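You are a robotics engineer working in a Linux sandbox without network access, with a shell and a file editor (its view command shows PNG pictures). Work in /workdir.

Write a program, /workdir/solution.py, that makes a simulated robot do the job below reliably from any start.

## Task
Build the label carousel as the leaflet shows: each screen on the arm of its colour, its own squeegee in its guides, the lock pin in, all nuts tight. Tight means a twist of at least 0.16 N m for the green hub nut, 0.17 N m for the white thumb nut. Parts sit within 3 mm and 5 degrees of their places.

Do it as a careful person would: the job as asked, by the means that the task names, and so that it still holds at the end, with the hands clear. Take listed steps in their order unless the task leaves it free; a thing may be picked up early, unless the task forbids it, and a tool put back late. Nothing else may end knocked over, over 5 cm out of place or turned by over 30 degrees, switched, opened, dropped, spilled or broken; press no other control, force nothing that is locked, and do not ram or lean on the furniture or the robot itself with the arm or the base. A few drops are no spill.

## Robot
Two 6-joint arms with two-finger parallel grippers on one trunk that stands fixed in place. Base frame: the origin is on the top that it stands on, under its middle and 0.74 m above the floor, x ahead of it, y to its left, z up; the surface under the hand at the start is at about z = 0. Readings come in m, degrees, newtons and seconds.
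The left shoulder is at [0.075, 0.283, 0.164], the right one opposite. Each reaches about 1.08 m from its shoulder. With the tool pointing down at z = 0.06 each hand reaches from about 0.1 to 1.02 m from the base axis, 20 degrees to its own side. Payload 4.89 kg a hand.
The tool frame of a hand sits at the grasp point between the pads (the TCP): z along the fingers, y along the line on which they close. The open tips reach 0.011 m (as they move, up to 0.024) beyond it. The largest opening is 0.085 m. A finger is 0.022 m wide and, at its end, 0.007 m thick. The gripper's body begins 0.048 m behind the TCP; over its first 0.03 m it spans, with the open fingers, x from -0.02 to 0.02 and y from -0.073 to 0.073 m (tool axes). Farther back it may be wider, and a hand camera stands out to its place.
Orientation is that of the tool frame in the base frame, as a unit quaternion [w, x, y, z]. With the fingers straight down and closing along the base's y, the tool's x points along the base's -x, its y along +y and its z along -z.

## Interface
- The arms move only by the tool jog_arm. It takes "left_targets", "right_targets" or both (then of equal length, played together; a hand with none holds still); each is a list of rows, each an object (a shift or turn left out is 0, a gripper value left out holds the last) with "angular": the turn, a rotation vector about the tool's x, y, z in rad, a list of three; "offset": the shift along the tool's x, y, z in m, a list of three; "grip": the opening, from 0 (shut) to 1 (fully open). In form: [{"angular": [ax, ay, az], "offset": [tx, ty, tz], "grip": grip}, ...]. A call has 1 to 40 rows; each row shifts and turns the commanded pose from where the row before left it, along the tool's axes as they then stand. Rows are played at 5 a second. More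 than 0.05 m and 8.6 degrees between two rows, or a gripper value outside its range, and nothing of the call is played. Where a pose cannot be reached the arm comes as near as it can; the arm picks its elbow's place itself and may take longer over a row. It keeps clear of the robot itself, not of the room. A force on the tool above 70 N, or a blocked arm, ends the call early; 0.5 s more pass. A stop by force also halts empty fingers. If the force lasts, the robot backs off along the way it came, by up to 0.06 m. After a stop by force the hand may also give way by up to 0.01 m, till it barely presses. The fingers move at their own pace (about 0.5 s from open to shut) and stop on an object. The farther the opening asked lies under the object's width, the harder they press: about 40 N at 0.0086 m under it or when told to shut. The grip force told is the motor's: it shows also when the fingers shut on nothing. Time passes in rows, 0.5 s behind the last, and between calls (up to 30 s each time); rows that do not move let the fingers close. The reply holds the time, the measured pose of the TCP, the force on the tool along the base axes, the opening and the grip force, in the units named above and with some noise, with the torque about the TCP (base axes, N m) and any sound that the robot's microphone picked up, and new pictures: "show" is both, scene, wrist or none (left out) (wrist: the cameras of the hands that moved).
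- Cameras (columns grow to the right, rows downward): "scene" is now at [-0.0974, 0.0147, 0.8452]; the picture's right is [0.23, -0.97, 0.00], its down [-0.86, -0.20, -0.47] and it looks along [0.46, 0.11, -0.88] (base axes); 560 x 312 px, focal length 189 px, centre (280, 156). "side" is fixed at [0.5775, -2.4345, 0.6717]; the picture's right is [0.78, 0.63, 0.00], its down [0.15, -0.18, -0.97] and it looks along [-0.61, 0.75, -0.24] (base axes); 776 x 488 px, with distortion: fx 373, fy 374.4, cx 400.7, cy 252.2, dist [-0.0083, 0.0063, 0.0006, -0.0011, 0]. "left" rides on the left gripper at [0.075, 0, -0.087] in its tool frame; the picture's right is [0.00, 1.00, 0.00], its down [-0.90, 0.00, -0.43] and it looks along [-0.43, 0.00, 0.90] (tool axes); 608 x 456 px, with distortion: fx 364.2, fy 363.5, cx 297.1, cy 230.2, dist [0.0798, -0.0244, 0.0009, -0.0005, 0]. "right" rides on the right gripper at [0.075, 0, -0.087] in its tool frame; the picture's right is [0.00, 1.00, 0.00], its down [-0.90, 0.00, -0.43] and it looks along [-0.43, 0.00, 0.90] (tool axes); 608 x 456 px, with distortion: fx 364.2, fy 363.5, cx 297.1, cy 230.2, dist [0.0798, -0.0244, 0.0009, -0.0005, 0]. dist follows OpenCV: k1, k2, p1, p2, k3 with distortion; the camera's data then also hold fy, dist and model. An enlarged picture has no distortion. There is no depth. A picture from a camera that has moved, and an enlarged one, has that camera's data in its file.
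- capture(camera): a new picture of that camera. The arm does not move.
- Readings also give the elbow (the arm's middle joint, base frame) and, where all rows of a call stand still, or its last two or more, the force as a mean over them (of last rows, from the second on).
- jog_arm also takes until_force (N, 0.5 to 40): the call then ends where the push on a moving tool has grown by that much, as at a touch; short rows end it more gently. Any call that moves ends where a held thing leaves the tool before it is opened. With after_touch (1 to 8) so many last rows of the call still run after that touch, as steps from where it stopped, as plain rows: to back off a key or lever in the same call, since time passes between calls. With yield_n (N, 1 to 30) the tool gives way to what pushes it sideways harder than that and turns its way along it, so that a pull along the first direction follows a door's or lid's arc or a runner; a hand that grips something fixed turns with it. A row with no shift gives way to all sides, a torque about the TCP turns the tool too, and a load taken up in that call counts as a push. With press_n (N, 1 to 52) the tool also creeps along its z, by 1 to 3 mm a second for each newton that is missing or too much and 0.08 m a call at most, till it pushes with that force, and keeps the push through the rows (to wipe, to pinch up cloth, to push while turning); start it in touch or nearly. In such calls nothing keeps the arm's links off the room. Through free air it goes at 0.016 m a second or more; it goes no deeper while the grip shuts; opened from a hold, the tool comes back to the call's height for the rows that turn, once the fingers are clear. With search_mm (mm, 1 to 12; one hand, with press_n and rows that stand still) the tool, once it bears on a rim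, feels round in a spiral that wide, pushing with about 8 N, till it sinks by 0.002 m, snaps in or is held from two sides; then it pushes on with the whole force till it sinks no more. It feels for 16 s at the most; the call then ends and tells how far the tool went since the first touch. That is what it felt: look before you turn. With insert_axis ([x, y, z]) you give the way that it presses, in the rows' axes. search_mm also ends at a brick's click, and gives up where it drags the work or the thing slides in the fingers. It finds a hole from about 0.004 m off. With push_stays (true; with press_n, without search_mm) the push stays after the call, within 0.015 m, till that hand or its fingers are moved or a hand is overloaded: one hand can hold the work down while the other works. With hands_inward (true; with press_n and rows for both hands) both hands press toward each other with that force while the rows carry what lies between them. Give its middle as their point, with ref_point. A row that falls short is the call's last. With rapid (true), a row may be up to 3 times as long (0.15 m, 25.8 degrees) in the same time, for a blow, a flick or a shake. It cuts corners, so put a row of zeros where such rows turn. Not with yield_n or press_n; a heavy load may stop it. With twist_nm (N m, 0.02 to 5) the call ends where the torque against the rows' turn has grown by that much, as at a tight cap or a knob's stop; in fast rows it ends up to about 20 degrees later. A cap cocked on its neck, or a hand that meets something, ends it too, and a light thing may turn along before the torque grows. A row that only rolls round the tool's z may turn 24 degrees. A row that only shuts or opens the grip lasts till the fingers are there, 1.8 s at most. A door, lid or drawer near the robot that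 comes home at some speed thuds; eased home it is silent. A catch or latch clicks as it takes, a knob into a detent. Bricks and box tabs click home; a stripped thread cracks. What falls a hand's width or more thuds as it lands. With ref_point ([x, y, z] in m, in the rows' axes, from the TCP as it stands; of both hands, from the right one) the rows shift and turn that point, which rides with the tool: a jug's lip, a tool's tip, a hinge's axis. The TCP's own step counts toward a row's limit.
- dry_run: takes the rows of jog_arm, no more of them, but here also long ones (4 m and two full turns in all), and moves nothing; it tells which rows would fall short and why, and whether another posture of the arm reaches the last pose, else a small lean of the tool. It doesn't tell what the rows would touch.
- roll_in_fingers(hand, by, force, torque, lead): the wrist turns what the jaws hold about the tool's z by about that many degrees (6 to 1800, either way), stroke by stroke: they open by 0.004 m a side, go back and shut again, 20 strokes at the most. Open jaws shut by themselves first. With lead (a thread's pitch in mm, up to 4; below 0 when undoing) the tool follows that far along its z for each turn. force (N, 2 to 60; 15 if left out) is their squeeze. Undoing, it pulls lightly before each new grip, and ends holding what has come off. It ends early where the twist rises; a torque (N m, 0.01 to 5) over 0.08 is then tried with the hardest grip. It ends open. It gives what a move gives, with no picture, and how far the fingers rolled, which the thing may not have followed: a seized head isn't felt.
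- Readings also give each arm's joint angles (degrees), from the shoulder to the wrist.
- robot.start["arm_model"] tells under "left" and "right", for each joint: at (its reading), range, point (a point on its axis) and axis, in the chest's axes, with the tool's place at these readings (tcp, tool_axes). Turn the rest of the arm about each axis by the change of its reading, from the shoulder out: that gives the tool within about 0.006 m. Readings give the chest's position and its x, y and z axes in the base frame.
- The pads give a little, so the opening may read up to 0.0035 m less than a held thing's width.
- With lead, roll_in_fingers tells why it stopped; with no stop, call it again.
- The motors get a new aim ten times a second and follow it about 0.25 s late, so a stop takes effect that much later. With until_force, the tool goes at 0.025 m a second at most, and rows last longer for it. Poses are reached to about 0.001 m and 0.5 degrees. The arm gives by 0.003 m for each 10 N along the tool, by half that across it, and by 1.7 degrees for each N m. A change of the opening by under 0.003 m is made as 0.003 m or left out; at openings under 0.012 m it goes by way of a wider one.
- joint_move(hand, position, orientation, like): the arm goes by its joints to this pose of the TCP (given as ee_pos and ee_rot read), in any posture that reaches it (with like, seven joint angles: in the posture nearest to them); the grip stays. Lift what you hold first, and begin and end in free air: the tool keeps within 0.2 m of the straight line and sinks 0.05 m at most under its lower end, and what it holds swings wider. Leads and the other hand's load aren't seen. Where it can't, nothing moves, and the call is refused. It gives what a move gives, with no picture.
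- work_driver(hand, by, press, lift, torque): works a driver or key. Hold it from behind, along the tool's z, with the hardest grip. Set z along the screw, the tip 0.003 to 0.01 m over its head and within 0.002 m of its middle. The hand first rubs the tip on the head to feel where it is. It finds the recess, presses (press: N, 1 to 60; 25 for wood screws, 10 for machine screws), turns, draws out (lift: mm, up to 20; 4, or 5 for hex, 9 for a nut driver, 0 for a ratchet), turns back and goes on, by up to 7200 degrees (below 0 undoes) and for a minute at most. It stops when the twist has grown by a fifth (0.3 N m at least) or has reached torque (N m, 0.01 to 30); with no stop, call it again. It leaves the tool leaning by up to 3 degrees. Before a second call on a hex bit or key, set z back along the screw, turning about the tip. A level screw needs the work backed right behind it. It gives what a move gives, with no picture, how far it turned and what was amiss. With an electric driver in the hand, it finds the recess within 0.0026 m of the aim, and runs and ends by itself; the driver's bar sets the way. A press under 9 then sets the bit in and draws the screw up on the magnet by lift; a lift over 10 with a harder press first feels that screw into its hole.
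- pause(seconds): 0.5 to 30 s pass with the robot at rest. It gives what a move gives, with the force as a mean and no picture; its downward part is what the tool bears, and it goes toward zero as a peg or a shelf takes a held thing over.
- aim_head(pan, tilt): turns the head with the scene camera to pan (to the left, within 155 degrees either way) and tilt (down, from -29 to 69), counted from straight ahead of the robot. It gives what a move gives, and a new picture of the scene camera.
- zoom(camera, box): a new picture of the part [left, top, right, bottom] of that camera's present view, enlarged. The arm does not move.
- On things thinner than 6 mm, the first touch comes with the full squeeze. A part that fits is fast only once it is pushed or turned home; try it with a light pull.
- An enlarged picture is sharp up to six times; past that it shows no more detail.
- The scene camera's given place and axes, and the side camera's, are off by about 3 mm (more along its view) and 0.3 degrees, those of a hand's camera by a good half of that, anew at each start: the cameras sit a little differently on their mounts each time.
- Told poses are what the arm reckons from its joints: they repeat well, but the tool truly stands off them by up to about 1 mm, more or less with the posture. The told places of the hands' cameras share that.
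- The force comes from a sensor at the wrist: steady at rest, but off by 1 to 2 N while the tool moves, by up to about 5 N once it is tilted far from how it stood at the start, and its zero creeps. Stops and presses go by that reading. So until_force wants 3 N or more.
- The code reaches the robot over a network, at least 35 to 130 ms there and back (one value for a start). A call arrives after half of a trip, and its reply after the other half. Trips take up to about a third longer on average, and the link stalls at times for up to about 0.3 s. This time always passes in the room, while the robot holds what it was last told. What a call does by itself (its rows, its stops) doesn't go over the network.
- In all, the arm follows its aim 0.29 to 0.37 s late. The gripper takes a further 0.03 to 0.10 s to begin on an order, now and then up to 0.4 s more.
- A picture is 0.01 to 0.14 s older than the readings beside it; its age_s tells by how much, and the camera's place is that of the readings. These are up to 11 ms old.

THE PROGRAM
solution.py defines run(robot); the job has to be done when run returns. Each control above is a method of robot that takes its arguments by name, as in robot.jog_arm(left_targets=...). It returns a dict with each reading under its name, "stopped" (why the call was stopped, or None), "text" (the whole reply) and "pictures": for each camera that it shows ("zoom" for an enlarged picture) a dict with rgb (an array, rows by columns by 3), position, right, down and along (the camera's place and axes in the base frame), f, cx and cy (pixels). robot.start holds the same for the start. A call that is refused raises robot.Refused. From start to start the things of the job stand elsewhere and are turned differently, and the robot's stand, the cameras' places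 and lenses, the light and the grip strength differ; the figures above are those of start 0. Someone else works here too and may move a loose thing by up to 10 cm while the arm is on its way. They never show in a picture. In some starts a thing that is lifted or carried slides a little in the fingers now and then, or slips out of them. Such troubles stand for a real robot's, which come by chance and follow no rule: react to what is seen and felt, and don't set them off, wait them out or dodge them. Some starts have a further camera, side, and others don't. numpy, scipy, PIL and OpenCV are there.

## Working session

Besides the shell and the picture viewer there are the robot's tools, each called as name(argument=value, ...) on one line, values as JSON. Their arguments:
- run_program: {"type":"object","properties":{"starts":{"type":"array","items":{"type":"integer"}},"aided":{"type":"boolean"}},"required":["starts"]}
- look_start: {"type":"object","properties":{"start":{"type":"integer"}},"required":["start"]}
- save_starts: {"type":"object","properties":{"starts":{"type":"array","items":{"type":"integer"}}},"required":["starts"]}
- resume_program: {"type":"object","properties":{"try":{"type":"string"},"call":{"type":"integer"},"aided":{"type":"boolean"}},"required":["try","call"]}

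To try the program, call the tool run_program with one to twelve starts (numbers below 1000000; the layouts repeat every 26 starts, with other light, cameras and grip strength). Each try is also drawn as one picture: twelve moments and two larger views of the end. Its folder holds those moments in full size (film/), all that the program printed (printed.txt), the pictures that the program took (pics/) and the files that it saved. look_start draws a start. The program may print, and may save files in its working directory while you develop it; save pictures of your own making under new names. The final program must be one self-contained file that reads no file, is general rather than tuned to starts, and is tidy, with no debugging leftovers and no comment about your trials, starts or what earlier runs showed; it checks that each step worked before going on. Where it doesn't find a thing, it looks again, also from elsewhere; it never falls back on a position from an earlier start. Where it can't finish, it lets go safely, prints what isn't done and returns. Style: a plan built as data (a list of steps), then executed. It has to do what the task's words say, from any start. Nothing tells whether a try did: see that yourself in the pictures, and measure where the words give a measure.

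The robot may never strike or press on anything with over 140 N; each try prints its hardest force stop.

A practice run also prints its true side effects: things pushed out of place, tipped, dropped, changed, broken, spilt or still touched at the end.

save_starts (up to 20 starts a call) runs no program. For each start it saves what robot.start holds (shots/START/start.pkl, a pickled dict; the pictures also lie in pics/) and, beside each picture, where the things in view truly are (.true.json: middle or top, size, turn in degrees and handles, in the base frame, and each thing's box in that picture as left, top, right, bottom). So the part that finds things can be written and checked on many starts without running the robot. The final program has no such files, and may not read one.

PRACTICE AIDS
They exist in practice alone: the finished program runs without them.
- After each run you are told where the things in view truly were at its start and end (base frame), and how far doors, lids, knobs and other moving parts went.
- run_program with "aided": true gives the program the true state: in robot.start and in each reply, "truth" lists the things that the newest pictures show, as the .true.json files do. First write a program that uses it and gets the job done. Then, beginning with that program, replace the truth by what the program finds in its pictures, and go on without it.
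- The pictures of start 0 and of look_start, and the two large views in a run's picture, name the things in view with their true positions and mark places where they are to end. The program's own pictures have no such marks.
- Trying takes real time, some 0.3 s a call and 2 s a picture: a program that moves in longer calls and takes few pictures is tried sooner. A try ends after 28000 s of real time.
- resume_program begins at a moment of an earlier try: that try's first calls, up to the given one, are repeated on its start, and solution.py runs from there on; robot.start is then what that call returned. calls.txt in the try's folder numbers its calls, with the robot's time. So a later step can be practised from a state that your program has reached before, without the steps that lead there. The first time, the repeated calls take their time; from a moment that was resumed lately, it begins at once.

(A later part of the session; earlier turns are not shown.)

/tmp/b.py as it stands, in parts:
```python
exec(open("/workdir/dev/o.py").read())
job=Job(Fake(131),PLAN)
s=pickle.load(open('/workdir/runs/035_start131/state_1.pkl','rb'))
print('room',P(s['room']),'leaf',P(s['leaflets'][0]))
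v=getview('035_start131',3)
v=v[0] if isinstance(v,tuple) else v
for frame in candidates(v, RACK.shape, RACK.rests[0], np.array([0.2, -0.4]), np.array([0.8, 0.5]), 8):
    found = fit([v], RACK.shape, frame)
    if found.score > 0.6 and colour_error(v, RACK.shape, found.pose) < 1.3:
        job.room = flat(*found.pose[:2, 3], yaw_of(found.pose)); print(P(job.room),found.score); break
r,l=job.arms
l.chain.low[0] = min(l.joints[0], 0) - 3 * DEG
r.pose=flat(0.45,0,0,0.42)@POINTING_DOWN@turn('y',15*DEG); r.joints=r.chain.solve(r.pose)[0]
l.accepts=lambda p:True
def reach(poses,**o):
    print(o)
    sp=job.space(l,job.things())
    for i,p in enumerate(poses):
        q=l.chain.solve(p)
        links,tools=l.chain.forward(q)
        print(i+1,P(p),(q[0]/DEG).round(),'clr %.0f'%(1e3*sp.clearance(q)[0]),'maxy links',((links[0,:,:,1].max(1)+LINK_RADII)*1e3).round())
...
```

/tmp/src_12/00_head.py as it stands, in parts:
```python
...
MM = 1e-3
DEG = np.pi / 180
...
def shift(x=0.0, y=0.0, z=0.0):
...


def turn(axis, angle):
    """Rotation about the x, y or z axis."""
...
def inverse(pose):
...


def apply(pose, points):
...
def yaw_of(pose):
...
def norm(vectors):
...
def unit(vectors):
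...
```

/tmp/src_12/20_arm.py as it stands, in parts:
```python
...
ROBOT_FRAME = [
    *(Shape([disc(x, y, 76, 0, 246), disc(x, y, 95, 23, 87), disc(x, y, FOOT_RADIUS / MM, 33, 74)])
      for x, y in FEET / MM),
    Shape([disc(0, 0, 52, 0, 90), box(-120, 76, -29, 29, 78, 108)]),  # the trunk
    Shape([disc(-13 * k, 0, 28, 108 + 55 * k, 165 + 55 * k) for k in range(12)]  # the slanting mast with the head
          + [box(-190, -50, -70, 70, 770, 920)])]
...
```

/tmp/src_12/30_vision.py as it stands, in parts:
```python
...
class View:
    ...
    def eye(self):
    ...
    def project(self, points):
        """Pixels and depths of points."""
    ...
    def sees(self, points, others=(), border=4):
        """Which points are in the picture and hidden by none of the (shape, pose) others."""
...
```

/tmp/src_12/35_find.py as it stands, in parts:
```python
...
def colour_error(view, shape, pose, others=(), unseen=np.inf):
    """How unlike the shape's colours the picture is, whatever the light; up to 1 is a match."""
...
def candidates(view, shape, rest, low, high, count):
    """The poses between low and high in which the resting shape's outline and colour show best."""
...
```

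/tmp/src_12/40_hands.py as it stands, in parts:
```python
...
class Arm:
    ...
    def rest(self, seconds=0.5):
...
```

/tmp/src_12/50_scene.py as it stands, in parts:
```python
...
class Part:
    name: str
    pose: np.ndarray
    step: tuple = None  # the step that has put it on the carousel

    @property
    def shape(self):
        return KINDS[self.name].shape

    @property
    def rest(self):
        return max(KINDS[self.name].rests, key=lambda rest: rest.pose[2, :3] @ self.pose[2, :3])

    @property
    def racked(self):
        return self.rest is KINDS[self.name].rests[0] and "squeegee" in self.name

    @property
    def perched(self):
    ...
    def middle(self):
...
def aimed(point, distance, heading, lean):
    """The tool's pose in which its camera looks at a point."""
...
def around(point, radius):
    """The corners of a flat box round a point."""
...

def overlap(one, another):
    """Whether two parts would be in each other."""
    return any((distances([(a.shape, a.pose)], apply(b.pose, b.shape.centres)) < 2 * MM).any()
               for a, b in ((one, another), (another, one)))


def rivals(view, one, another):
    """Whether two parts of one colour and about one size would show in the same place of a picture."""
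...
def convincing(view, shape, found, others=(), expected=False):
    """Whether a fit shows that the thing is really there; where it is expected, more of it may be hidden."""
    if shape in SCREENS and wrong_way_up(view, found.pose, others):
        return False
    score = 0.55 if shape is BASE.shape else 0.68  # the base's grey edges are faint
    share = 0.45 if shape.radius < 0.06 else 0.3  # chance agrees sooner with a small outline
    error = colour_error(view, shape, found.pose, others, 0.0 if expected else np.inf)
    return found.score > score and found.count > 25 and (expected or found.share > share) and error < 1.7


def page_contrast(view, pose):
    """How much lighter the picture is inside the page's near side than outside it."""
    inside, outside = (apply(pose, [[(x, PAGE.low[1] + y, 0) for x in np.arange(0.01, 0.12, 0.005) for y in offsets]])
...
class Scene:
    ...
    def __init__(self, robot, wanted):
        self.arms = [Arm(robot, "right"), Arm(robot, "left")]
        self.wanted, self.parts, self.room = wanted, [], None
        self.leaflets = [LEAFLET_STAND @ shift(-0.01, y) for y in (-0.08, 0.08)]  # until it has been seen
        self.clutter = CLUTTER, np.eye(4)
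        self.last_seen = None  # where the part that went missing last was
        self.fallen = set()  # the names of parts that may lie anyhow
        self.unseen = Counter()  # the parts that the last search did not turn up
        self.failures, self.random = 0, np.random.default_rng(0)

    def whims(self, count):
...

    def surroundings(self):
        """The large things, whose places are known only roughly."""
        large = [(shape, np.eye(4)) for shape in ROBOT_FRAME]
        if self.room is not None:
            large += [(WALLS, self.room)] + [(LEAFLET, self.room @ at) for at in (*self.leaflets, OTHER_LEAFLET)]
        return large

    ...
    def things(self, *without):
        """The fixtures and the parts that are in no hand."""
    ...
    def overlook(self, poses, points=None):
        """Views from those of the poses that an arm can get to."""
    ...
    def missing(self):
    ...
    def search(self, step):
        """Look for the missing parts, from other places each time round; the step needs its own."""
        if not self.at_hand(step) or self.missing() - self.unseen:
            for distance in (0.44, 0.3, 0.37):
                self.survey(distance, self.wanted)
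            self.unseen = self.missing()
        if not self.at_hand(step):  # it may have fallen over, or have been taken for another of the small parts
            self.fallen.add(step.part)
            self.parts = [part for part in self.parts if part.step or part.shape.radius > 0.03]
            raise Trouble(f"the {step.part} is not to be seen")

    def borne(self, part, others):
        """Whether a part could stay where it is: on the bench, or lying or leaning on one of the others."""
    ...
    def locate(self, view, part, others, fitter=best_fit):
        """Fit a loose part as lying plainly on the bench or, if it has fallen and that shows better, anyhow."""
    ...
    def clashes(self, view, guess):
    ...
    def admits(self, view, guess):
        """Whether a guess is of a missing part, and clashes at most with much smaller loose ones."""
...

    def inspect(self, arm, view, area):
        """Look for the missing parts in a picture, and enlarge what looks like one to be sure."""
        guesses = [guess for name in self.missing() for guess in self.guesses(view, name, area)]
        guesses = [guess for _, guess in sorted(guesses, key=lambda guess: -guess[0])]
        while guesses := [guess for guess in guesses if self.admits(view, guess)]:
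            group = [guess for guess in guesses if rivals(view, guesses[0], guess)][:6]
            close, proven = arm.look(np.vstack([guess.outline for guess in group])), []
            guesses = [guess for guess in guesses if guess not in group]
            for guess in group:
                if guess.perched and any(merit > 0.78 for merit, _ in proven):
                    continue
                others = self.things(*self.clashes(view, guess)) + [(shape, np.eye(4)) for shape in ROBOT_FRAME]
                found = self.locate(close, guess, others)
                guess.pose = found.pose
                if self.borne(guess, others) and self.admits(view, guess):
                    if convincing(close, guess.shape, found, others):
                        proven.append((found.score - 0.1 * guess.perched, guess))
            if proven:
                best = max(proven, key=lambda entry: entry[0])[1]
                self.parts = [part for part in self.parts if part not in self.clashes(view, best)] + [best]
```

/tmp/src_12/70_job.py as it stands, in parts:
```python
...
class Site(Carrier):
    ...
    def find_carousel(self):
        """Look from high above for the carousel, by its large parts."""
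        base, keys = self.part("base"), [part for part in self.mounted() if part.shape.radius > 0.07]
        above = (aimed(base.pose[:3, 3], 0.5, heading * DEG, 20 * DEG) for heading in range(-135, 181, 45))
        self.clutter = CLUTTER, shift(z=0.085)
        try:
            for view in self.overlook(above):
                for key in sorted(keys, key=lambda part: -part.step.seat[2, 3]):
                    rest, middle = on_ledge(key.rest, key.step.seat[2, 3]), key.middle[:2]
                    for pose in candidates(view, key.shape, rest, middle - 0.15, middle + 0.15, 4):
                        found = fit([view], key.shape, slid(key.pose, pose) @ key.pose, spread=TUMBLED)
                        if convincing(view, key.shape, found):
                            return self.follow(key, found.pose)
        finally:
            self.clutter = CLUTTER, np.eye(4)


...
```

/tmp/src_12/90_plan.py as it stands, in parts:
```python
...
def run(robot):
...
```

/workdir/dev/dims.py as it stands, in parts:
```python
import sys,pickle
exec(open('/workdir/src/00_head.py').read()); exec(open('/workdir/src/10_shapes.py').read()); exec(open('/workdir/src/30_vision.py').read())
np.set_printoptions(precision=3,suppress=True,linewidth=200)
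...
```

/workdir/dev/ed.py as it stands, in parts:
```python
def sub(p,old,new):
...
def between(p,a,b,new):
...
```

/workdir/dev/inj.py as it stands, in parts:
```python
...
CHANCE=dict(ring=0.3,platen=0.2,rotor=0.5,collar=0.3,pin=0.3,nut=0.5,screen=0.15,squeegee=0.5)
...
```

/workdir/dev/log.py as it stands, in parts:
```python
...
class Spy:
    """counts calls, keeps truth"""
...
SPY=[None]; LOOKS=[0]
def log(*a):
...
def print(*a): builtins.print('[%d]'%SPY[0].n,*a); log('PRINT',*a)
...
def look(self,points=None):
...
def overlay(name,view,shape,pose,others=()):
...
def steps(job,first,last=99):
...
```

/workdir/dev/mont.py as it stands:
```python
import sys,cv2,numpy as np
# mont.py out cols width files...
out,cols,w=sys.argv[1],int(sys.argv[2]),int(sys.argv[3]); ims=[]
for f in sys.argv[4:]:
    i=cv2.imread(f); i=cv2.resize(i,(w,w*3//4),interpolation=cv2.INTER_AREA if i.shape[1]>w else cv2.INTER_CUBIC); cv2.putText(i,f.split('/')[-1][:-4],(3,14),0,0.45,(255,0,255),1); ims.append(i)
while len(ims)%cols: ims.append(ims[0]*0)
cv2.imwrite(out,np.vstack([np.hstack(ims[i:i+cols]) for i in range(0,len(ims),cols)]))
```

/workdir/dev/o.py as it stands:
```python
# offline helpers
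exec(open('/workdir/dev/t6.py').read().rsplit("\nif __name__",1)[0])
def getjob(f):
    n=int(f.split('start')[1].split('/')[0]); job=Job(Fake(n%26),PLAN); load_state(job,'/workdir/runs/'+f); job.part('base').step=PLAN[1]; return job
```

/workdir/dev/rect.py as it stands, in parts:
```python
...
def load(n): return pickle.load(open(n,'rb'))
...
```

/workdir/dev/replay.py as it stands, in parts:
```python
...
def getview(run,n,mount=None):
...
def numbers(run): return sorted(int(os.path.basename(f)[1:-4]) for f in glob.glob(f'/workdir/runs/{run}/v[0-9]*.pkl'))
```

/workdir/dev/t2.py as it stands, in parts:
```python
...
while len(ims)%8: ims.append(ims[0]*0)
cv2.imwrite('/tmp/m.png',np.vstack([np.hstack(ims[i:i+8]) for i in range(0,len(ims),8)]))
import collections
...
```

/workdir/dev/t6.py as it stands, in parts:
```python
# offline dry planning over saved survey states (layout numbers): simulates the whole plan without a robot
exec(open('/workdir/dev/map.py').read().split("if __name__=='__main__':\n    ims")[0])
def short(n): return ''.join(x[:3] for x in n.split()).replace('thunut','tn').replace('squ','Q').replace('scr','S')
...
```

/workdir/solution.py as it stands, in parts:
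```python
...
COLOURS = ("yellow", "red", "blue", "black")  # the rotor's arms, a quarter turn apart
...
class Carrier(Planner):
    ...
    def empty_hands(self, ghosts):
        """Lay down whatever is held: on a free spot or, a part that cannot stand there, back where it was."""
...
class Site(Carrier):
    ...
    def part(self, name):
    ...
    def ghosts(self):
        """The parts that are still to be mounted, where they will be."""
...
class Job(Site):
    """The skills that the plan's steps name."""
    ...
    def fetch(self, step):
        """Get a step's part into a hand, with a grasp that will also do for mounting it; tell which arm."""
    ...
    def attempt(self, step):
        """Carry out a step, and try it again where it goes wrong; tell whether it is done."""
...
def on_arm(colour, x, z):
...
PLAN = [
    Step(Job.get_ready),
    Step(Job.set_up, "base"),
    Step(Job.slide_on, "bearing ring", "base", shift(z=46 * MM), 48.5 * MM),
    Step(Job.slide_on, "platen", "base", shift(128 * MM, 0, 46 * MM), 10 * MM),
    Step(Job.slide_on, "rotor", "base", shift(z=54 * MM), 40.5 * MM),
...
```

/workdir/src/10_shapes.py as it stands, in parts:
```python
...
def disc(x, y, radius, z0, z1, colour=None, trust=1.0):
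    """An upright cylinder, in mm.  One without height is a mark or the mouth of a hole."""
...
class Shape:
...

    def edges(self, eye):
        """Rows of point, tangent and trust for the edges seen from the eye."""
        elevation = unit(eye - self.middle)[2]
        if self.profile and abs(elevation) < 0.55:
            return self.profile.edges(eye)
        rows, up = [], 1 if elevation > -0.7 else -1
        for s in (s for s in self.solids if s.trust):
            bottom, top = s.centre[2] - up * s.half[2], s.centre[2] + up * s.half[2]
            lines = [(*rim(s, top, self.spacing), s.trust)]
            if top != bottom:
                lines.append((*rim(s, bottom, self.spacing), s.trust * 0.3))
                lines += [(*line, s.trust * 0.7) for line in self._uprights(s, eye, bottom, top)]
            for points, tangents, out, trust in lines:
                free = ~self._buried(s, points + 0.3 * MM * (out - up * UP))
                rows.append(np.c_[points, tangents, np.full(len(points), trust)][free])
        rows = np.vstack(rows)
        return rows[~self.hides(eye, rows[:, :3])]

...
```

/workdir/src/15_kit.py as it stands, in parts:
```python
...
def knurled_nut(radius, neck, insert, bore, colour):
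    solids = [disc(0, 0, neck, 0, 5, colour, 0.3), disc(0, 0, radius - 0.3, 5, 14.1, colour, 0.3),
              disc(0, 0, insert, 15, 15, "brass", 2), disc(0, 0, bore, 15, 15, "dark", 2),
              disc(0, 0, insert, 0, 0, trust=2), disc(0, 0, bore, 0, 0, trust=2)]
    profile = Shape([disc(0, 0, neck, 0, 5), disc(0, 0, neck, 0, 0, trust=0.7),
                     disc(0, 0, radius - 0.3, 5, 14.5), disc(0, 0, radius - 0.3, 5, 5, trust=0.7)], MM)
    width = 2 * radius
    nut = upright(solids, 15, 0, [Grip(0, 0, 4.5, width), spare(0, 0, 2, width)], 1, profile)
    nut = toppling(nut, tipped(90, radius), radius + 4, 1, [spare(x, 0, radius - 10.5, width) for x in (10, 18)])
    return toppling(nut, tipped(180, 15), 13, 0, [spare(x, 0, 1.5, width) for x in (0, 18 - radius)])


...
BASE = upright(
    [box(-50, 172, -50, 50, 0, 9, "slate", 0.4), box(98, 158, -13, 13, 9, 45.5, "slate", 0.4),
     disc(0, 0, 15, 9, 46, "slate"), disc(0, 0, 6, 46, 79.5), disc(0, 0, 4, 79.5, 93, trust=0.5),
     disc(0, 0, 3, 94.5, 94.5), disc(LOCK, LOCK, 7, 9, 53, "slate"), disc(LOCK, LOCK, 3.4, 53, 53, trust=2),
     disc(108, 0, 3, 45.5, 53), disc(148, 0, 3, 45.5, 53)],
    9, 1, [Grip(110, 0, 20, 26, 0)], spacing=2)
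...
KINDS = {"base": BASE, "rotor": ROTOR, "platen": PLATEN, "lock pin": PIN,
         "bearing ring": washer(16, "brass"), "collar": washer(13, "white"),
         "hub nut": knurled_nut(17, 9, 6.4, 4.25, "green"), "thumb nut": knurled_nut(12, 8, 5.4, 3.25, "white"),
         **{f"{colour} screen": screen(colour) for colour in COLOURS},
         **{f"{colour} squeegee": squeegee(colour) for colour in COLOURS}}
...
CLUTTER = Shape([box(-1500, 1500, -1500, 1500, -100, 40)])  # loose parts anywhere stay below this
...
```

```bash
cd /workdir; cat > /tmp/d.py <<'E'
exec(open("/workdir/dev/o.py").read())
def crops(run,pt,a,b,count=4):
    out=[]
    for n in numbers(run):
        if a<=n<=b:
            v=getview(run,n); p=np.array([pt])*MM
            if v.sees(p,border=20)[0]:
                px,d=v.project(p); out.append((v.f/d[0],n,px[0],v))
    out.sort(key=lambda e:-e[0]); ims=[]
    for s,n,px,v in out[:count]:
        k=300/(0.07*s); M=np.array([[k,0,150-k*px[0]],[0,k,150-k*px[1]]]); im=cv2.warpAffine(np.ascontiguousarray(v.rgb[...,::-1]),M,(300,300),flags=cv2.INTER_CUBIC)
        cv2.putText(im,'%s %d'%(run[-3:],n),(4,16),0,0.5,(255,0,255),1); ims.append(im)
    while len(ims)<count: ims.append(np.zeros((300,300,3),np.uint8))
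    return np.hstack(ims)
if __name__=='__main__':
  cv2.imwrite('/tmp/m.png',np.vstack([crops('035_start131',(638,-99,12),298,540,5),crops('035_start139',(330,97,12),244,380,5),crops('035_start134',(532,215,12),577,710,5),crops('035_start138',(236,356,17),245,650,5)]))
E
python /tmp/d.py; grep -n "INJECT thumb" runs/035_start1{30,40}/log.txt; grep -B3 -A14 "INJECT thumb" runs/035_start140/log.txt | grep "INJ\|OK\|WAY" | cut -c1-150 | head -20
```

```text
runs/035_start130/log.txt:240:[460 t822 c102] INJECT thumb nut (543.1 -111.8 62.9 yaw 14.9 lean 8.3)
runs/035_start130/log.txt:371:[705 t1516 c266] INJECT thumb nut (653.6 -83.2 62.6 yaw -60.4 lean 8.5)
runs/035_start140/log.txt:389:[706 t1513 c331] INJECT thumb nut (314.1 245.5 63.0 yaw -15.0 lean 7.1)
runs/035_start140/log.txt:402:[731 t1560 c344] INJECT thumb nut (416.7 265.7 62.1 yaw 89.9 lean 4.4)
runs/035_start140/log.txt:411:[750 t1597 c353] INJECT thumb nut (54.4 191.4 62.2 yaw -15.0 lean 1.4)
[698 t1502 c331]   check thumb nut (310.5 246.3 -0.0 yaw -15.0 lean 0.0) score 0.96 n 129 col 0.81 OK
[706 t1513 c331] INJECT thumb nut (314.1 245.5 63.0 yaw -15.0 lean 7.1)
[717 t1524 c343]   check thumb nut (421.9 82.6 28.9 yaw -90.3 lean 79.2) score 0.83 n 85 col 0.38 OK
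[717 t1524 c344] WAY thumb nut right cost 0.37 pick (414.7 261.9 30.1 yaw -90.0 lean 12.0) place (248.0 140.2 30.1 yaw -150.0 lean 12.0)
[723 t1548 c344]   check thumb nut (416.7 264.0 -0.0 yaw 90.0 lean 0.0) score 0.96 n 129 col 0.89 OK
[731 t1560 c344] INJECT thumb nut (416.7 265.7 62.1 yaw 89.9 lean 4.4)
[739 t1573 c352]   check thumb nut (473.5 82.3 31.9 yaw -89.7 lean 73.0) score 0.84 n 143 col 0.31 OK
[739 t1573 c353] WAY thumb nut right cost 0.60 pick (54.9 191.3 30.1 yaw 165.0 lean 12.0) place (251.9 142.5 30.1 yaw -150.0 lean 12.0)
[743 t1586 c353]   check thumb nut (55.0 191.8 -0.0 yaw -15.0 lean 0.0) score 0.96 n 130 col 0.85 OK
[750 t1597 c353] INJECT thumb nut (54.4 191.4 62.2 yaw -15.0 lean 1.4)
[760 t1606 c367]   check thumb nut (53.4 190.2 -0.0 yaw -0.0 lean 0.0) score 0.94 n 124 col 0.51 OK
[760 t1606 c368] WAY thumb nut right cost 0.61 pick (52.8 192.4 30.1 yaw -75.0 lean 12.0) place (250.0 183.6 30.1 yaw -90.0 lean 12.0)
[764 t1628 c368]   check thumb nut (53.6 190.9 -0.0 yaw 105.0 lean 0.0) score 0.96 n 130 col 0.40 OK
```

View /tmp/m.png

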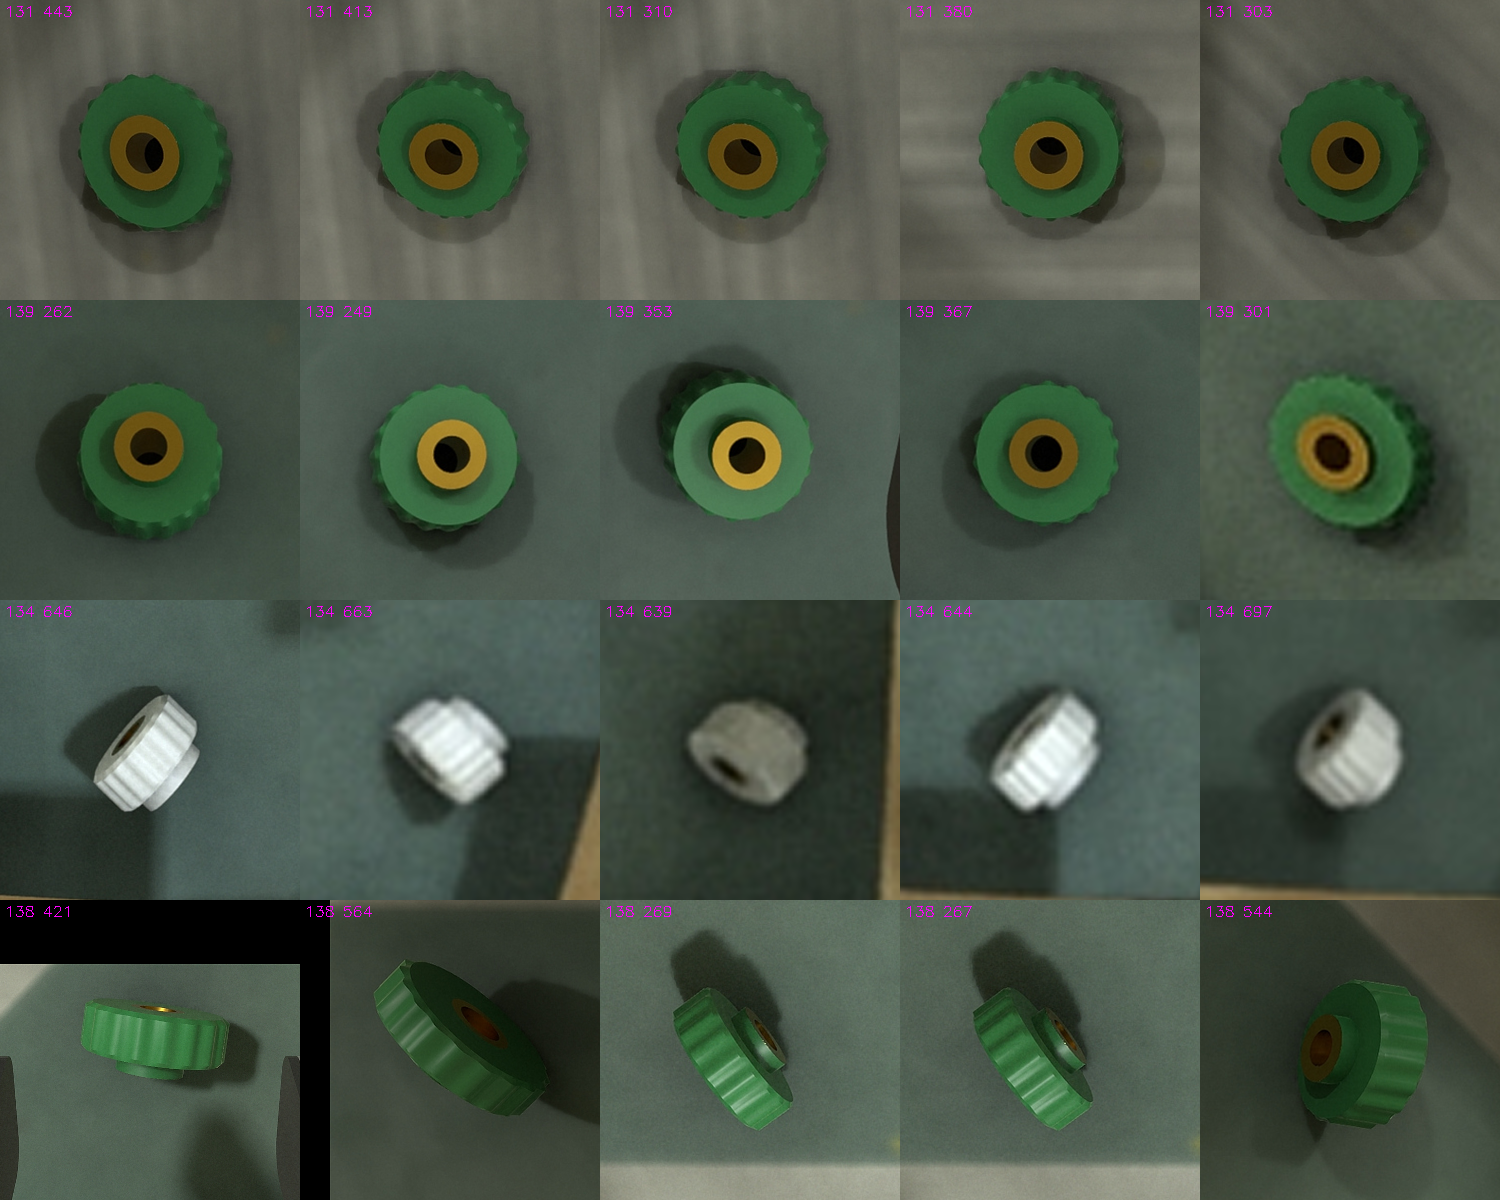

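```bash
cd /workdir; cat > /tmp/e.py <<'E'
exec(open('/workdir/dev/ed.py').read())
sub('src/15_kit.py','disc(0, 0, insert, 0, 0, trust=2), disc(0, 0, bore, 0, 0, trust=2)]','disc(0, 0, neck, 0, 0, trust=2), disc(0, 0, bore, 0, 0, trust=2)]')
sub('src/15_kit.py','knurled_nut(17, 9,','knurled_nut(17, 8,')
sub('src/15_kit.py','knurled_nut(12, 8,','knurled_nut(12, 7,')
E
python /tmp/e.py; cat > /tmp/c.py <<'E'
exec(open("/workdir/dev/o.py").read())
# every enlarged view: best of all rests near the view's middle
run,st,name,a,b=sys.argv[1],sys.argv[2],sys.argv[3].replace('_',' '),int(sys.argv[4]),int(sys.argv[5]); true=np.array(eval(sys.argv[6]))*MM
job=getjob(run+'/state_%s.pkl'%st); job.parts=[p for p in job.parts if p.name!=name or p.step]; job.fallen.add(name)
res=[]
for n in numbers(run):
    if a<=n<=b:
        v=getview(run,n)
        if v.f<900: continue
        c=v.eye+v.pose[:3,2]*(0.015-v.eye[2])/v.pose[2,2]; area=np.array([c[:2]-0.03,c[:2]+0.03])
        out=[]
        for g in [Part(name,p) for rest in KINDS[name].rests for p in candidates(v,KINDS[name].shape,rest,*area,4 if rest.symmetry else 1)]:
            f=job.locate(v,g,job.things(),fit); g.pose=f.pose
            out.append((f.score,f.count,f.share,colour_error(v,g.shape,f.pose),[r is g.rest for r in KINDS[name].rests].index(True),g))
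        out=sorted([o for o in out if o[2]>0.3],key=lambda o:-o[0])[:3]
        if out:
            real=norm(out[0][5].middle[:2]-true)<0.02
            if real or out[0][0]>0.6: print('REAL' if real else '    ',run[-3:],n,' | '.join('%.2f n%.0f sh%.2f c%.1f r%d '%o[:5]+'%.0f,%.0f,y%.0f'%(*o[5].middle[:2]*1e3,yaw_of(o[5].pose@inverse(o[5].rest.pose))/DEG) for o in out),flush=True)
            overlay('x'+run[-3:],v,g.shape,out[0][5].pose)
E
(python /tmp/c.py 035_start138 7 hub_nut 245 420 236,356 > /tmp/c1; python /tmp/c.py 035_start131 7 hub_nut 298 400 638,-99 > /tmp/c2 )& (python /tmp/c.py 035_start139 7 hub_nut 244 300 330,97 > /tmp/c3 ;  python /tmp/c.py 035_start134 12 thumb_nut 577 710 532,215 > /tmp/c4 ; python /tmp/c.py 035_start140 14 thumb_nut 700 910 0,0 > /tmp/c5) & wait; cat /tmp/c[1-5] | cut -c1-170
```

```text
     138 280 0.98 n102 sh0.35 c1.8 r1 320,497,y179
     138 328 0.70 n168 sh0.58 c1.5 r1 405,586,y89 | 0.68 n154 sh0.53 c1.5 r1 417,586,y89 | 0.46 n108 sh0.37 c1.5 r1 428,585,y90
     131 305 0.79 n137 sh0.47 c1.3 r1 524,-77,y-0 | 0.79 n98 sh0.34 c1.3 r1 524,-65,y-0 | 0.69 n120 sh0.56 c2.6 r1 514,-86,y178
     131 314 0.72 n140 sh0.48 c1.2 r1 525,-87,y-0 | 0.67 n130 sh0.45 c1.3 r1 525,-61,y-0 | 0.65 n125 sh0.46 c2.4 r1 516,-95,y180
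     131 375 0.61 n129 sh0.47 c1.4 r1 523,53,y-0 | 0.61 n127 sh0.46 c1.3 r1 523,67,y-1
     131 400 0.71 n137 sh0.48 c1.3 r1 374,201,y-10
     134 586 0.94 n127 sh0.94 c1.1 r0 198,-124,y-0 | 0.34 n58 sh0.34 c0.6 r2 197,-125,y-0
     140 723 0.96 n129 sh0.96 c0.9 r0 417,264,y-0 | 0.45 n69 sh0.37 c0.3 r1 413,262,y8 | 0.44 n77 sh0.36 c0.6 r1 429,262,y-11
     140 764 0.96 n130 sh0.96 c0.4 r0 54,191,y-0 | 0.39 n71 sh0.32 c0.5 r1 51,189,y20 | 0.33 n55 sh0.33 c0.4 r2 54,191,y0
     140 779 0.96 n129 sh0.96 c0.5 r0 250,181,y-0 | 0.37 n66 sh0.30 c0.4 r1 247,180,y5
     140 785 0.96 n130 sh0.96 c0.8 r0 249,182,y0 | 0.49 n90 sh0.49 c0.1 r1 249,186,y-94 | 0.45 n70 sh0.45 c0.1 r1 249,180,y87
     140 836 0.73 n94 sh0.40 c1.7 r1 428,202,y0 | 0.61 n89 sh0.40 c0.6 r1 424,207,y-180
```

```bash
cd /workdir; sed -i 's|c=v.eye+v.pose\[:3,2\]\*(0.015-v.eye\[2\])/v.pose\[2,2\]|ray=v.pose[:3,:3]@np.r_[(v.size/2-v.centre)/v.f,1]; c=v.eye+ray*(0.015-v.eye[2])/ray[2]|' /tmp/c.py; cat > /tmp/c.sh <<'E'
(python /tmp/c.py 035_start138 7 hub_nut 245 420 236,356 > /tmp/c1; python /tmp/c.py 035_start131 7 hub_nut 298 400 638,-99 > /tmp/c2 )& (python /tmp/c.py 035_start139 7 hub_nut 244 300 330,97 > /tmp/c3 ;  python /tmp/c.py 035_start134 12 thumb_nut 577 710 532,215 > /tmp/c4 ; python /tmp/c.py 035_start140 14 thumb_nut 700 910 0,0 > /tmp/c5) & wait; cat /tmp/c[1-5] | cut -c1-140
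E
time bash /tmp/c.sh
```

```text
REAL 138 250 0.58 n126 sh0.52 c0.5 r1 235,357,y130 | 0.46 n97 sh0.46 c0.8 r2 234,367,y-0 | 0.40 n86 sh0.36 c0.3 r1 240,351,y126
     138 266 0.77 n117 sh0.40 c1.8 r1 318,512,y179 | 0.55 n94 sh0.33 c1.7 r1 327,510,y-2
REAL 138 267 0.59 n122 sh0.50 c0.4 r1 236,358,y127 | 0.56 n114 sh0.54 c0.4 r2 240,365,y0 | 0.52 n87 sh0.51 c4.3 r0 233,363,y0
     138 268 0.76 n116 sh0.39 c1.8 r1 318,513,y179 | 0.55 n95 sh0.33 c1.6 r1 327,510,y-2
REAL 138 269 0.60 n124 sh0.51 c0.4 r1 236,358,y127 | 0.52 n106 sh0.51 c0.4 r2 240,365,y-0 | 0.52 n87 sh0.51 c4.4 r0 233,363,y0
     138 271 0.62 n105 sh0.37 c1.6 r1 327,510,y-2
REAL 138 279 0.54 n93 sh0.45 c0.4 r1 236,358,y127 | 0.51 n103 sh0.42 c0.4 r1 233,362,y-52 | 0.49 n103 sh0.49 c1.1 r2 226,353,y0
REAL 138 281 0.62 n108 sh0.52 c0.5 r1 235,358,y126 | 0.52 n104 sh0.43 c0.4 r1 233,362,y-53 | 0.51 n88 sh0.51 c4.4 r0 225,351,y-0
REAL 138 306 0.56 n115 sh0.47 c0.5 r1 235,356,y129 | 0.48 n94 sh0.39 c0.1 r1 227,349,y137 | 0.46 n79 sh0.38 c0.5 r1 230,361,y-46
     138 328 0.65 n157 sh0.55 c2.4 r1 392,578,y-90
REAL 138 345 0.62 n150 sh0.62 c0.4 r1 232,364,y-54 | 0.49 n85 sh0.49 c3.7 r0 235,352,y0 | 0.40 n86 sh0.35 c0.3 r1 238,368,y-43
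REAL 138 363 0.54 n113 sh0.54 c1.4 r2 238,354,y0 | 0.42 n72 sh0.42 c0.4 r1 236,357,y-46 | 0.38 n65 sh0.38 c1.0 r0 239,353,y0
REAL 138 364 0.93 n183 sh0.93 c0.7 r1 236,357,y126 | 0.47 n97 sh0.47 c1.4 r2 238,354,y0 | 0.43 n74 sh0.43 c1.1 r0 239,353,y0
REAL 138 414 0.61 n131 sh0.54 c0.5 r1 235,355,y126 | 0.42 n73 sh0.42 c4.2 r0 232,362,y0 | 0.41 n82 sh0.34 c0.1 r1 227,348,y137
REAL 131 303 0.92 n193 sh0.92 c0.4 r2 639,-99,y-0 | 0.38 n77 sh0.31 c0.3 r1 636,-89,y-87 | 0.37 n64 sh0.37 c0.5 r0 637,-99,y0
REAL 131 310 0.94 n196 sh0.94 c0.4 r2 639,-98,y0 | 0.43 n74 sh0.43 c0.5 r0 638,-100,y-0 | 0.40 n96 sh0.34 c0.4 r1 646,-112,y130
     131 314 0.72 n139 sh0.48 c1.2 r1 525,-87,y-0
     131 375 0.61 n129 sh0.47 c1.3 r1 523,57,y-1 | 0.51 n99 sh0.38 c1.3 r1 523,67,y-1 | 0.41 n64 sh0.38 c2.4 r0 504,13,y0
REAL 131 380 0.92 n192 sh0.92 c0.4 r2 638,-99,y-0 | 0.39 n67 sh0.39 c0.5 r0 636,-99,y0 | 0.33 n68 sh0.33 c0.2 r1 648,-97,y-177
REAL 139 249 0.89 n181 sh0.87 c0.3 r2 331,98,y0 | 0.38 n64 sh0.37 c0.4 r0 333,97,y-0 | 0.38 n65 sh0.31 c1.1 r1 334,105,y-79
REAL 139 262 0.91 n190 sh0.91 c0.3 r2 330,97,y-0 | 0.38 n66 sh0.38 c0.5 r0 328,96,y-0
     134 586 0.94 n127 sh0.94 c1.1 r0 198,-124,y-0 | 0.34 n58 sh0.34 c0.6 r2 197,-125,y0
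REAL 134 646 0.73 n99 sh0.63 c0.4 r1 531,217,y-43 | 0.56 n95 sh0.56 c0.8 r2 528,215,y-0 | 0.49 n76 sh0.41 c0.5 r1 531,210,y142
     140 723 0.96 n129 sh0.96 c0.9 r0 417,264,y-0 | 0.45 n69 sh0.37 c0.4 r1 413,262,y9 | 0.36 n62 sh0.36 c0.3 r2 417,266,y0
     140 743 0.96 n130 sh0.96 c0.9 r0 55,192,y0 | 0.32 n55 sh0.32 c0.3 r2 56,190,y0
     140 760 0.95 n124 sh0.92 c0.5 r0 53,190,y-0 | 0.38 n73 sh0.32 c0.4 r1 52,203,y97 | 0.35 n58 sh0.34 c0.3 r2 53,190,y0
     140 764 0.96 n130 sh0.96 c0.4 r0 54,191,y-0 | 0.33 n55 sh0.33 c0.4 r2 54,191,y0
     140 779 0.96 n129 sh0.96 c0.5 r0 250,181,y-0 | 0.37 n66 sh0.30 c0.5 r1 247,180,y5 | 0.32 n55 sh0.32 c0.2 r2 250,182,y0
     140 785 0.96 n130 sh0.96 c0.8 r0 249,182,y0 | 0.48 n74 sh0.39 c0.2 r1 251,185,y-135 | 0.46 n70 sh0.46 c0.1 r1 249,180,y87
real	1m39.006s
user	2m11.502s
sys	0m0.463s
```

```bash
cd /workdir; python dev/mont.py /tmp/m.png 3 530 /tmp/o250_x138.jpg /tmp/o267_x138.jpg /tmp/o345_x138.jpg /tmp/o414_x138.jpg /tmp/o646_x134.jpg /tmp/o314_x131.jpg
```

```text
(no output)
```

View /tmp/m.png

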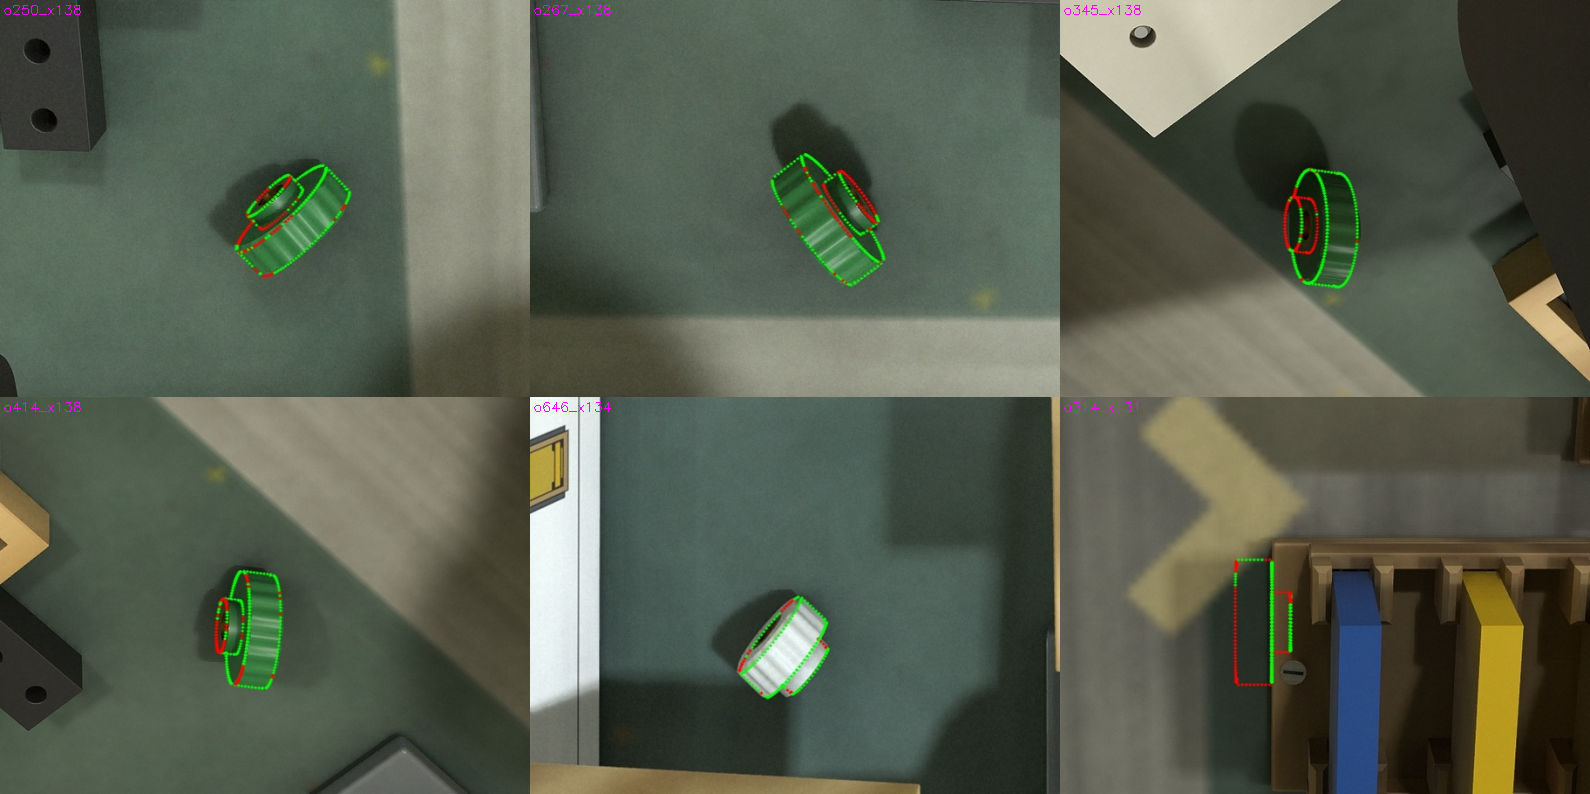

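```bash
cd /workdir; cat > /tmp/e.py <<'E'
exec(open('/workdir/dev/ed.py').read())
sub('src/10_shapes.py','''    def edges(self, eye):
        """Rows of point, tangent and trust for the edges seen from the eye."""
        elevation = unit(eye - self.middle)[2]
        if self.profile and abs(elevation) < 0.55:
            return self.profile.edges(eye)
        rows, up = [], 1 if elevation > -0.7 else -1
''','''    def in_profile(self, eye):
        return self.profile is not None and abs(unit(eye - self.middle)[2]) < 0.5

    def edges(self, eye):
        """Rows of point, tangent and trust for the edges seen from the eye."""
        if self.in_profile(eye):
            return self.profile.edges(eye)
        rows, up = [], 1 if unit(eye - self.middle)[2] > -0.7 else -1
''')
sub('src/50_scene.py','''    score = 0.55 if shape is BASE.shape else 0.68  # the base's grey edges are faint
    share = 0.45 if shape.radius < 0.06 else 0.3  # chance agrees sooner with a small outline
    error = colour_error(view, shape, found.pose, others, 0.0 if expected else np.inf)
''','''    error = colour_error(view, shape, found.pose, others, 0.0 if expected else np.inf)
    if shape.in_profile(apply(inverse(found.pose), view.eye)):  # faint, and much like any straight edges
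        return expected and found.score > 0.45 and found.share > 0.35 and error < 1.1
    score = 0.55 if shape is BASE.shape else 0.68  # the base's grey edges are faint
    share = 0.45 if shape.radius < 0.06 else 0.3  # chance agrees sooner with a small outline
''')
between('src/50_scene.py','''    def inspect(self, arm, view, area):''',None,'''    def prove(self, view, group):
        """Take in the best of some rival guesses that a close view bears out.  Else tell those that it leaves open."""
        proven, hunches = [], []
        for guess in group:
            if guess.perched and any(merit > 0.78 for merit, _ in proven):
                continue
            others = self.things(*self.clashes(view, guess)) + [(shape, np.eye(4)) for shape in ROBOT_FRAME]
            found = self.locate(view, guess, others)
            guess.pose = found.pose
            if self.borne(guess, others) and self.admits(view, guess):
                if convincing(view, guess.shape, found, others):
                    proven.append((found.score - 0.1 * guess.perched, guess))
                elif guess.shape.profile and convincing(view, guess.shape, found, others, expected=True):
                    hunches.append((found.share - 0.2 * guess.perched, guess))
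        if not proven:
            return hunches
        best = ranked(proven)[0]
        self.parts = [part for part in self.parts if part not in self.clashes(view, best)] + [best]
        return []

    def look_aslant(self, hunch):
        """Look at a face of what seems to be a nut on its rim; its neck may be on either side."""
        self.mirages.append(hunch.middle)
        slants = (aimed(hunch.middle, distance, yaw_of(hunch.pose @ inverse(hunch.rest.pose)) + heading * DEG, -15 * DEG)
                  for distance in (0.25, 0.35) for heading in (0, 180, 25, 205, -25, 155))
        for view in itertools.islice(self.overlook(slants, around(hunch.middle, 0.035)), 1):
            self.prove(view, [hunch, Part(hunch.name, hunch.pose @ shift(z=20 * MM) @ turn("x", np.pi))])

    def inspect(self, arm, view, area):
        """Look for the missing parts in a picture, and enlarge what looks like one to be sure."""
        guesses, hunches = ranked(guess for name in self.missing() for guess in self.guesses(view, name, area)), []
        while guesses := [guess for guess in guesses if self.admits(view, guess)]:
            group = [guess for guess in guesses if rivals(view, guesses[0], guess)][:6]
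            guesses = [guess for guess in guesses if guess not in group]
            hunches += self.prove(arm.look(np.vstack([guess.outline for guess in group])), group)
        fresh = (hunch for hunch in ranked(hunches) if self.admits(view, hunch)
                 and all(norm(hunch.middle - mirage) > 0.015 for mirage in self.mirages))
        for hunch in itertools.islice(fresh, 2):
            self.look_aslant(hunch)


''')
sub('src/50_scene.py','''def overlap(one, another):''','''def ranked(entries):
    """The things of (merit, thing) entries, the best first."""
    return [thing for _, thing in sorted(entries, key=lambda entry: -entry[0])]


def overlap(one, another):''')
sub('src/50_scene.py','''        self.unseen = Counter()  # the parts that the last search did not turn up
''','''        self.unseen = Counter()  # the parts that the last search did not turn up
        self.mirages = []  # where the present search has followed a hunch
''')
sub('src/50_scene.py','''            for distance in (0.44, 0.3, 0.37):
''','''            self.mirages = []
            for distance in (0.44, 0.3, 0.37):
''')
# tall clutter while the base has not been found
sub('src/50_scene.py','''        self.clutter = CLUTTER, np.eye(4)
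''','''        self.adrift = False  # whether the carousel has been lost sight of
''')
sub('src/50_scene.py','''    def surroundings(self):''','''    @property
    def clutter(self):
        """The height to keep above, which is more while it is not known where the base's spindle is."""
        return CLUTTER, shift(z=0.085 if self.adrift or "base" in self.missing() else 0.0)

    def surroundings(self):''')
sub('src/70_job.py','''        self.clutter = CLUTTER, shift(z=0.085)
''','''        self.adrift = True
''')
sub('src/70_job.py','''            self.clutter = CLUTTER, np.eye(4)
''','''            self.adrift = False
''')
E
python /tmp/e.py; python dev/build.py log.py r1.py; python dev/lint.py; python /tmp/b.py | awk '{print $1,$2,$3,$4}' | tr '\n' ';'
```

```text
2502 lines
undefined set()
unknown attrs {('self', 'name')}
unused {'_', 'run'}
long [(1489, 121)]
room (449.9 -69.1 0.0;(450.4 -67.0 0.0 yaw;{}   ;1 (521.7 293.6 273.7;2 (521.7 293.6 273.7;3 (498.2 286.7 250.7;4 (472.0 280.6 230.1;5 (444.8 275.8 213.1;6 (418.2 272.3 200.2;7 (390.2 269.9 190.4;8 (363.8 268.7 184.3;9 (337.1 268.6 181.3;10 (312.7 269.4 181.6;11 (288.9 271.1 184.9;12 (268.1 273.2 190.7;13 (249.3 275.8 198.9;14 (232.4 278.7 209.7;15 (218.8 281.4 221.7;16 (207.9 283.8 235.1;17 (199.6 285.8 250.2;18 (194.5 287.0 265.2;19 (192.2 287.3 281.2;20 (192.2 287.3 281.2;21 (165.1 282.1 305.5;22 (136.2 281.6 327.8;23 (106.0 286.0 348.1;24 (75.3 295.7 366.2;25 (75.3 295.7 366.2;26 (83.9 277.6 375.7;27 (90.5 258.4 388.2;28 (94.5 239.3 403.4;29 (95.6 221.4 420.4;30 (94.1 203.8 440.5;31 (89.7 187.8 462.8;32 (82.7 173.8 487.1;33 (73.5 162.7 512.2;34 (61.7 154.2 539.6;35 (47.9 149.0 568.2;36 (33.1 147.5 596.4;37 (16.6 149.9 626.2;38 (-0.1 156.3 655.0;39 (-16.9 166.7 683.4;40 (-34.1 181.8 712.3;41 (-34.1 181.8 712.3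;42 (-34.1 181.8 712.3;
```

```bash
cd /workdir; cat dev/r1.py; cat > /tmp/e.py <<'E'
exec(open('/workdir/dev/ed.py').read())
sub('src/50_scene.py','''        slants = (aimed(hunch.middle, distance, yaw_of(hunch.pose @ inverse(hunch.rest.pose)) + heading * DEG, -15 * DEG)
''','''        axis = yaw_of(hunch.pose @ inverse(hunch.rest.pose))
        slants = (aimed(hunch.middle, distance, axis + heading * DEG, -15 * DEG)
''')
E
python /tmp/e.py; cat > dev/x.py <<'E'
# quick practice: drop nuts and squeegees, recover them
CHANCE.update({k:0 for k in CHANCE},nut=1,squeegee=1)
def get_and_lay(self,step):
    arm=self.fetch(step); log('GOT',arm.load.name); self.empty_hands(self.ghosts())
def run(robot):
    robot=SPY[0]=Spy(robot); job=Job(robot,PLAN); job.make_room=lambda s:None
    try:
        steps(job,0,1)
        for i in (7,7,7):
            DROPS.clear(); log('TEST',i,job.attempt(PLAN[i]._replace(skill=get_and_lay)))
        for c in ('yellow','black','blue'):
            job.search(PLAN[8+COLOURS.index(c)])
            s=job.part(c+' screen'); s.step=PLAN[8+COLOURS.index(c)]._replace(seat=on_arm(c,0,0))
            k=20+COLOURS.index(c); st=PLAN[k]._replace(seat=on_arm(c,160.5,2)); job.plan=[st if x is PLAN[k] else x for x in job.plan]
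            log('TEST',c,job.attempt(st))
    except Exception: print(traceback.format_exc())
E
python dev/build.py log.py inj.py x.py && python -c "import ast;ast.parse(open('/workdir/solution.py').read())"
```

```text
def run(robot):
    robot=SPY[0]=Spy(robot)
    job=Job(robot,PLAN); steps(job,0); job.attempt(LAST); log('END')
2530 lines
```

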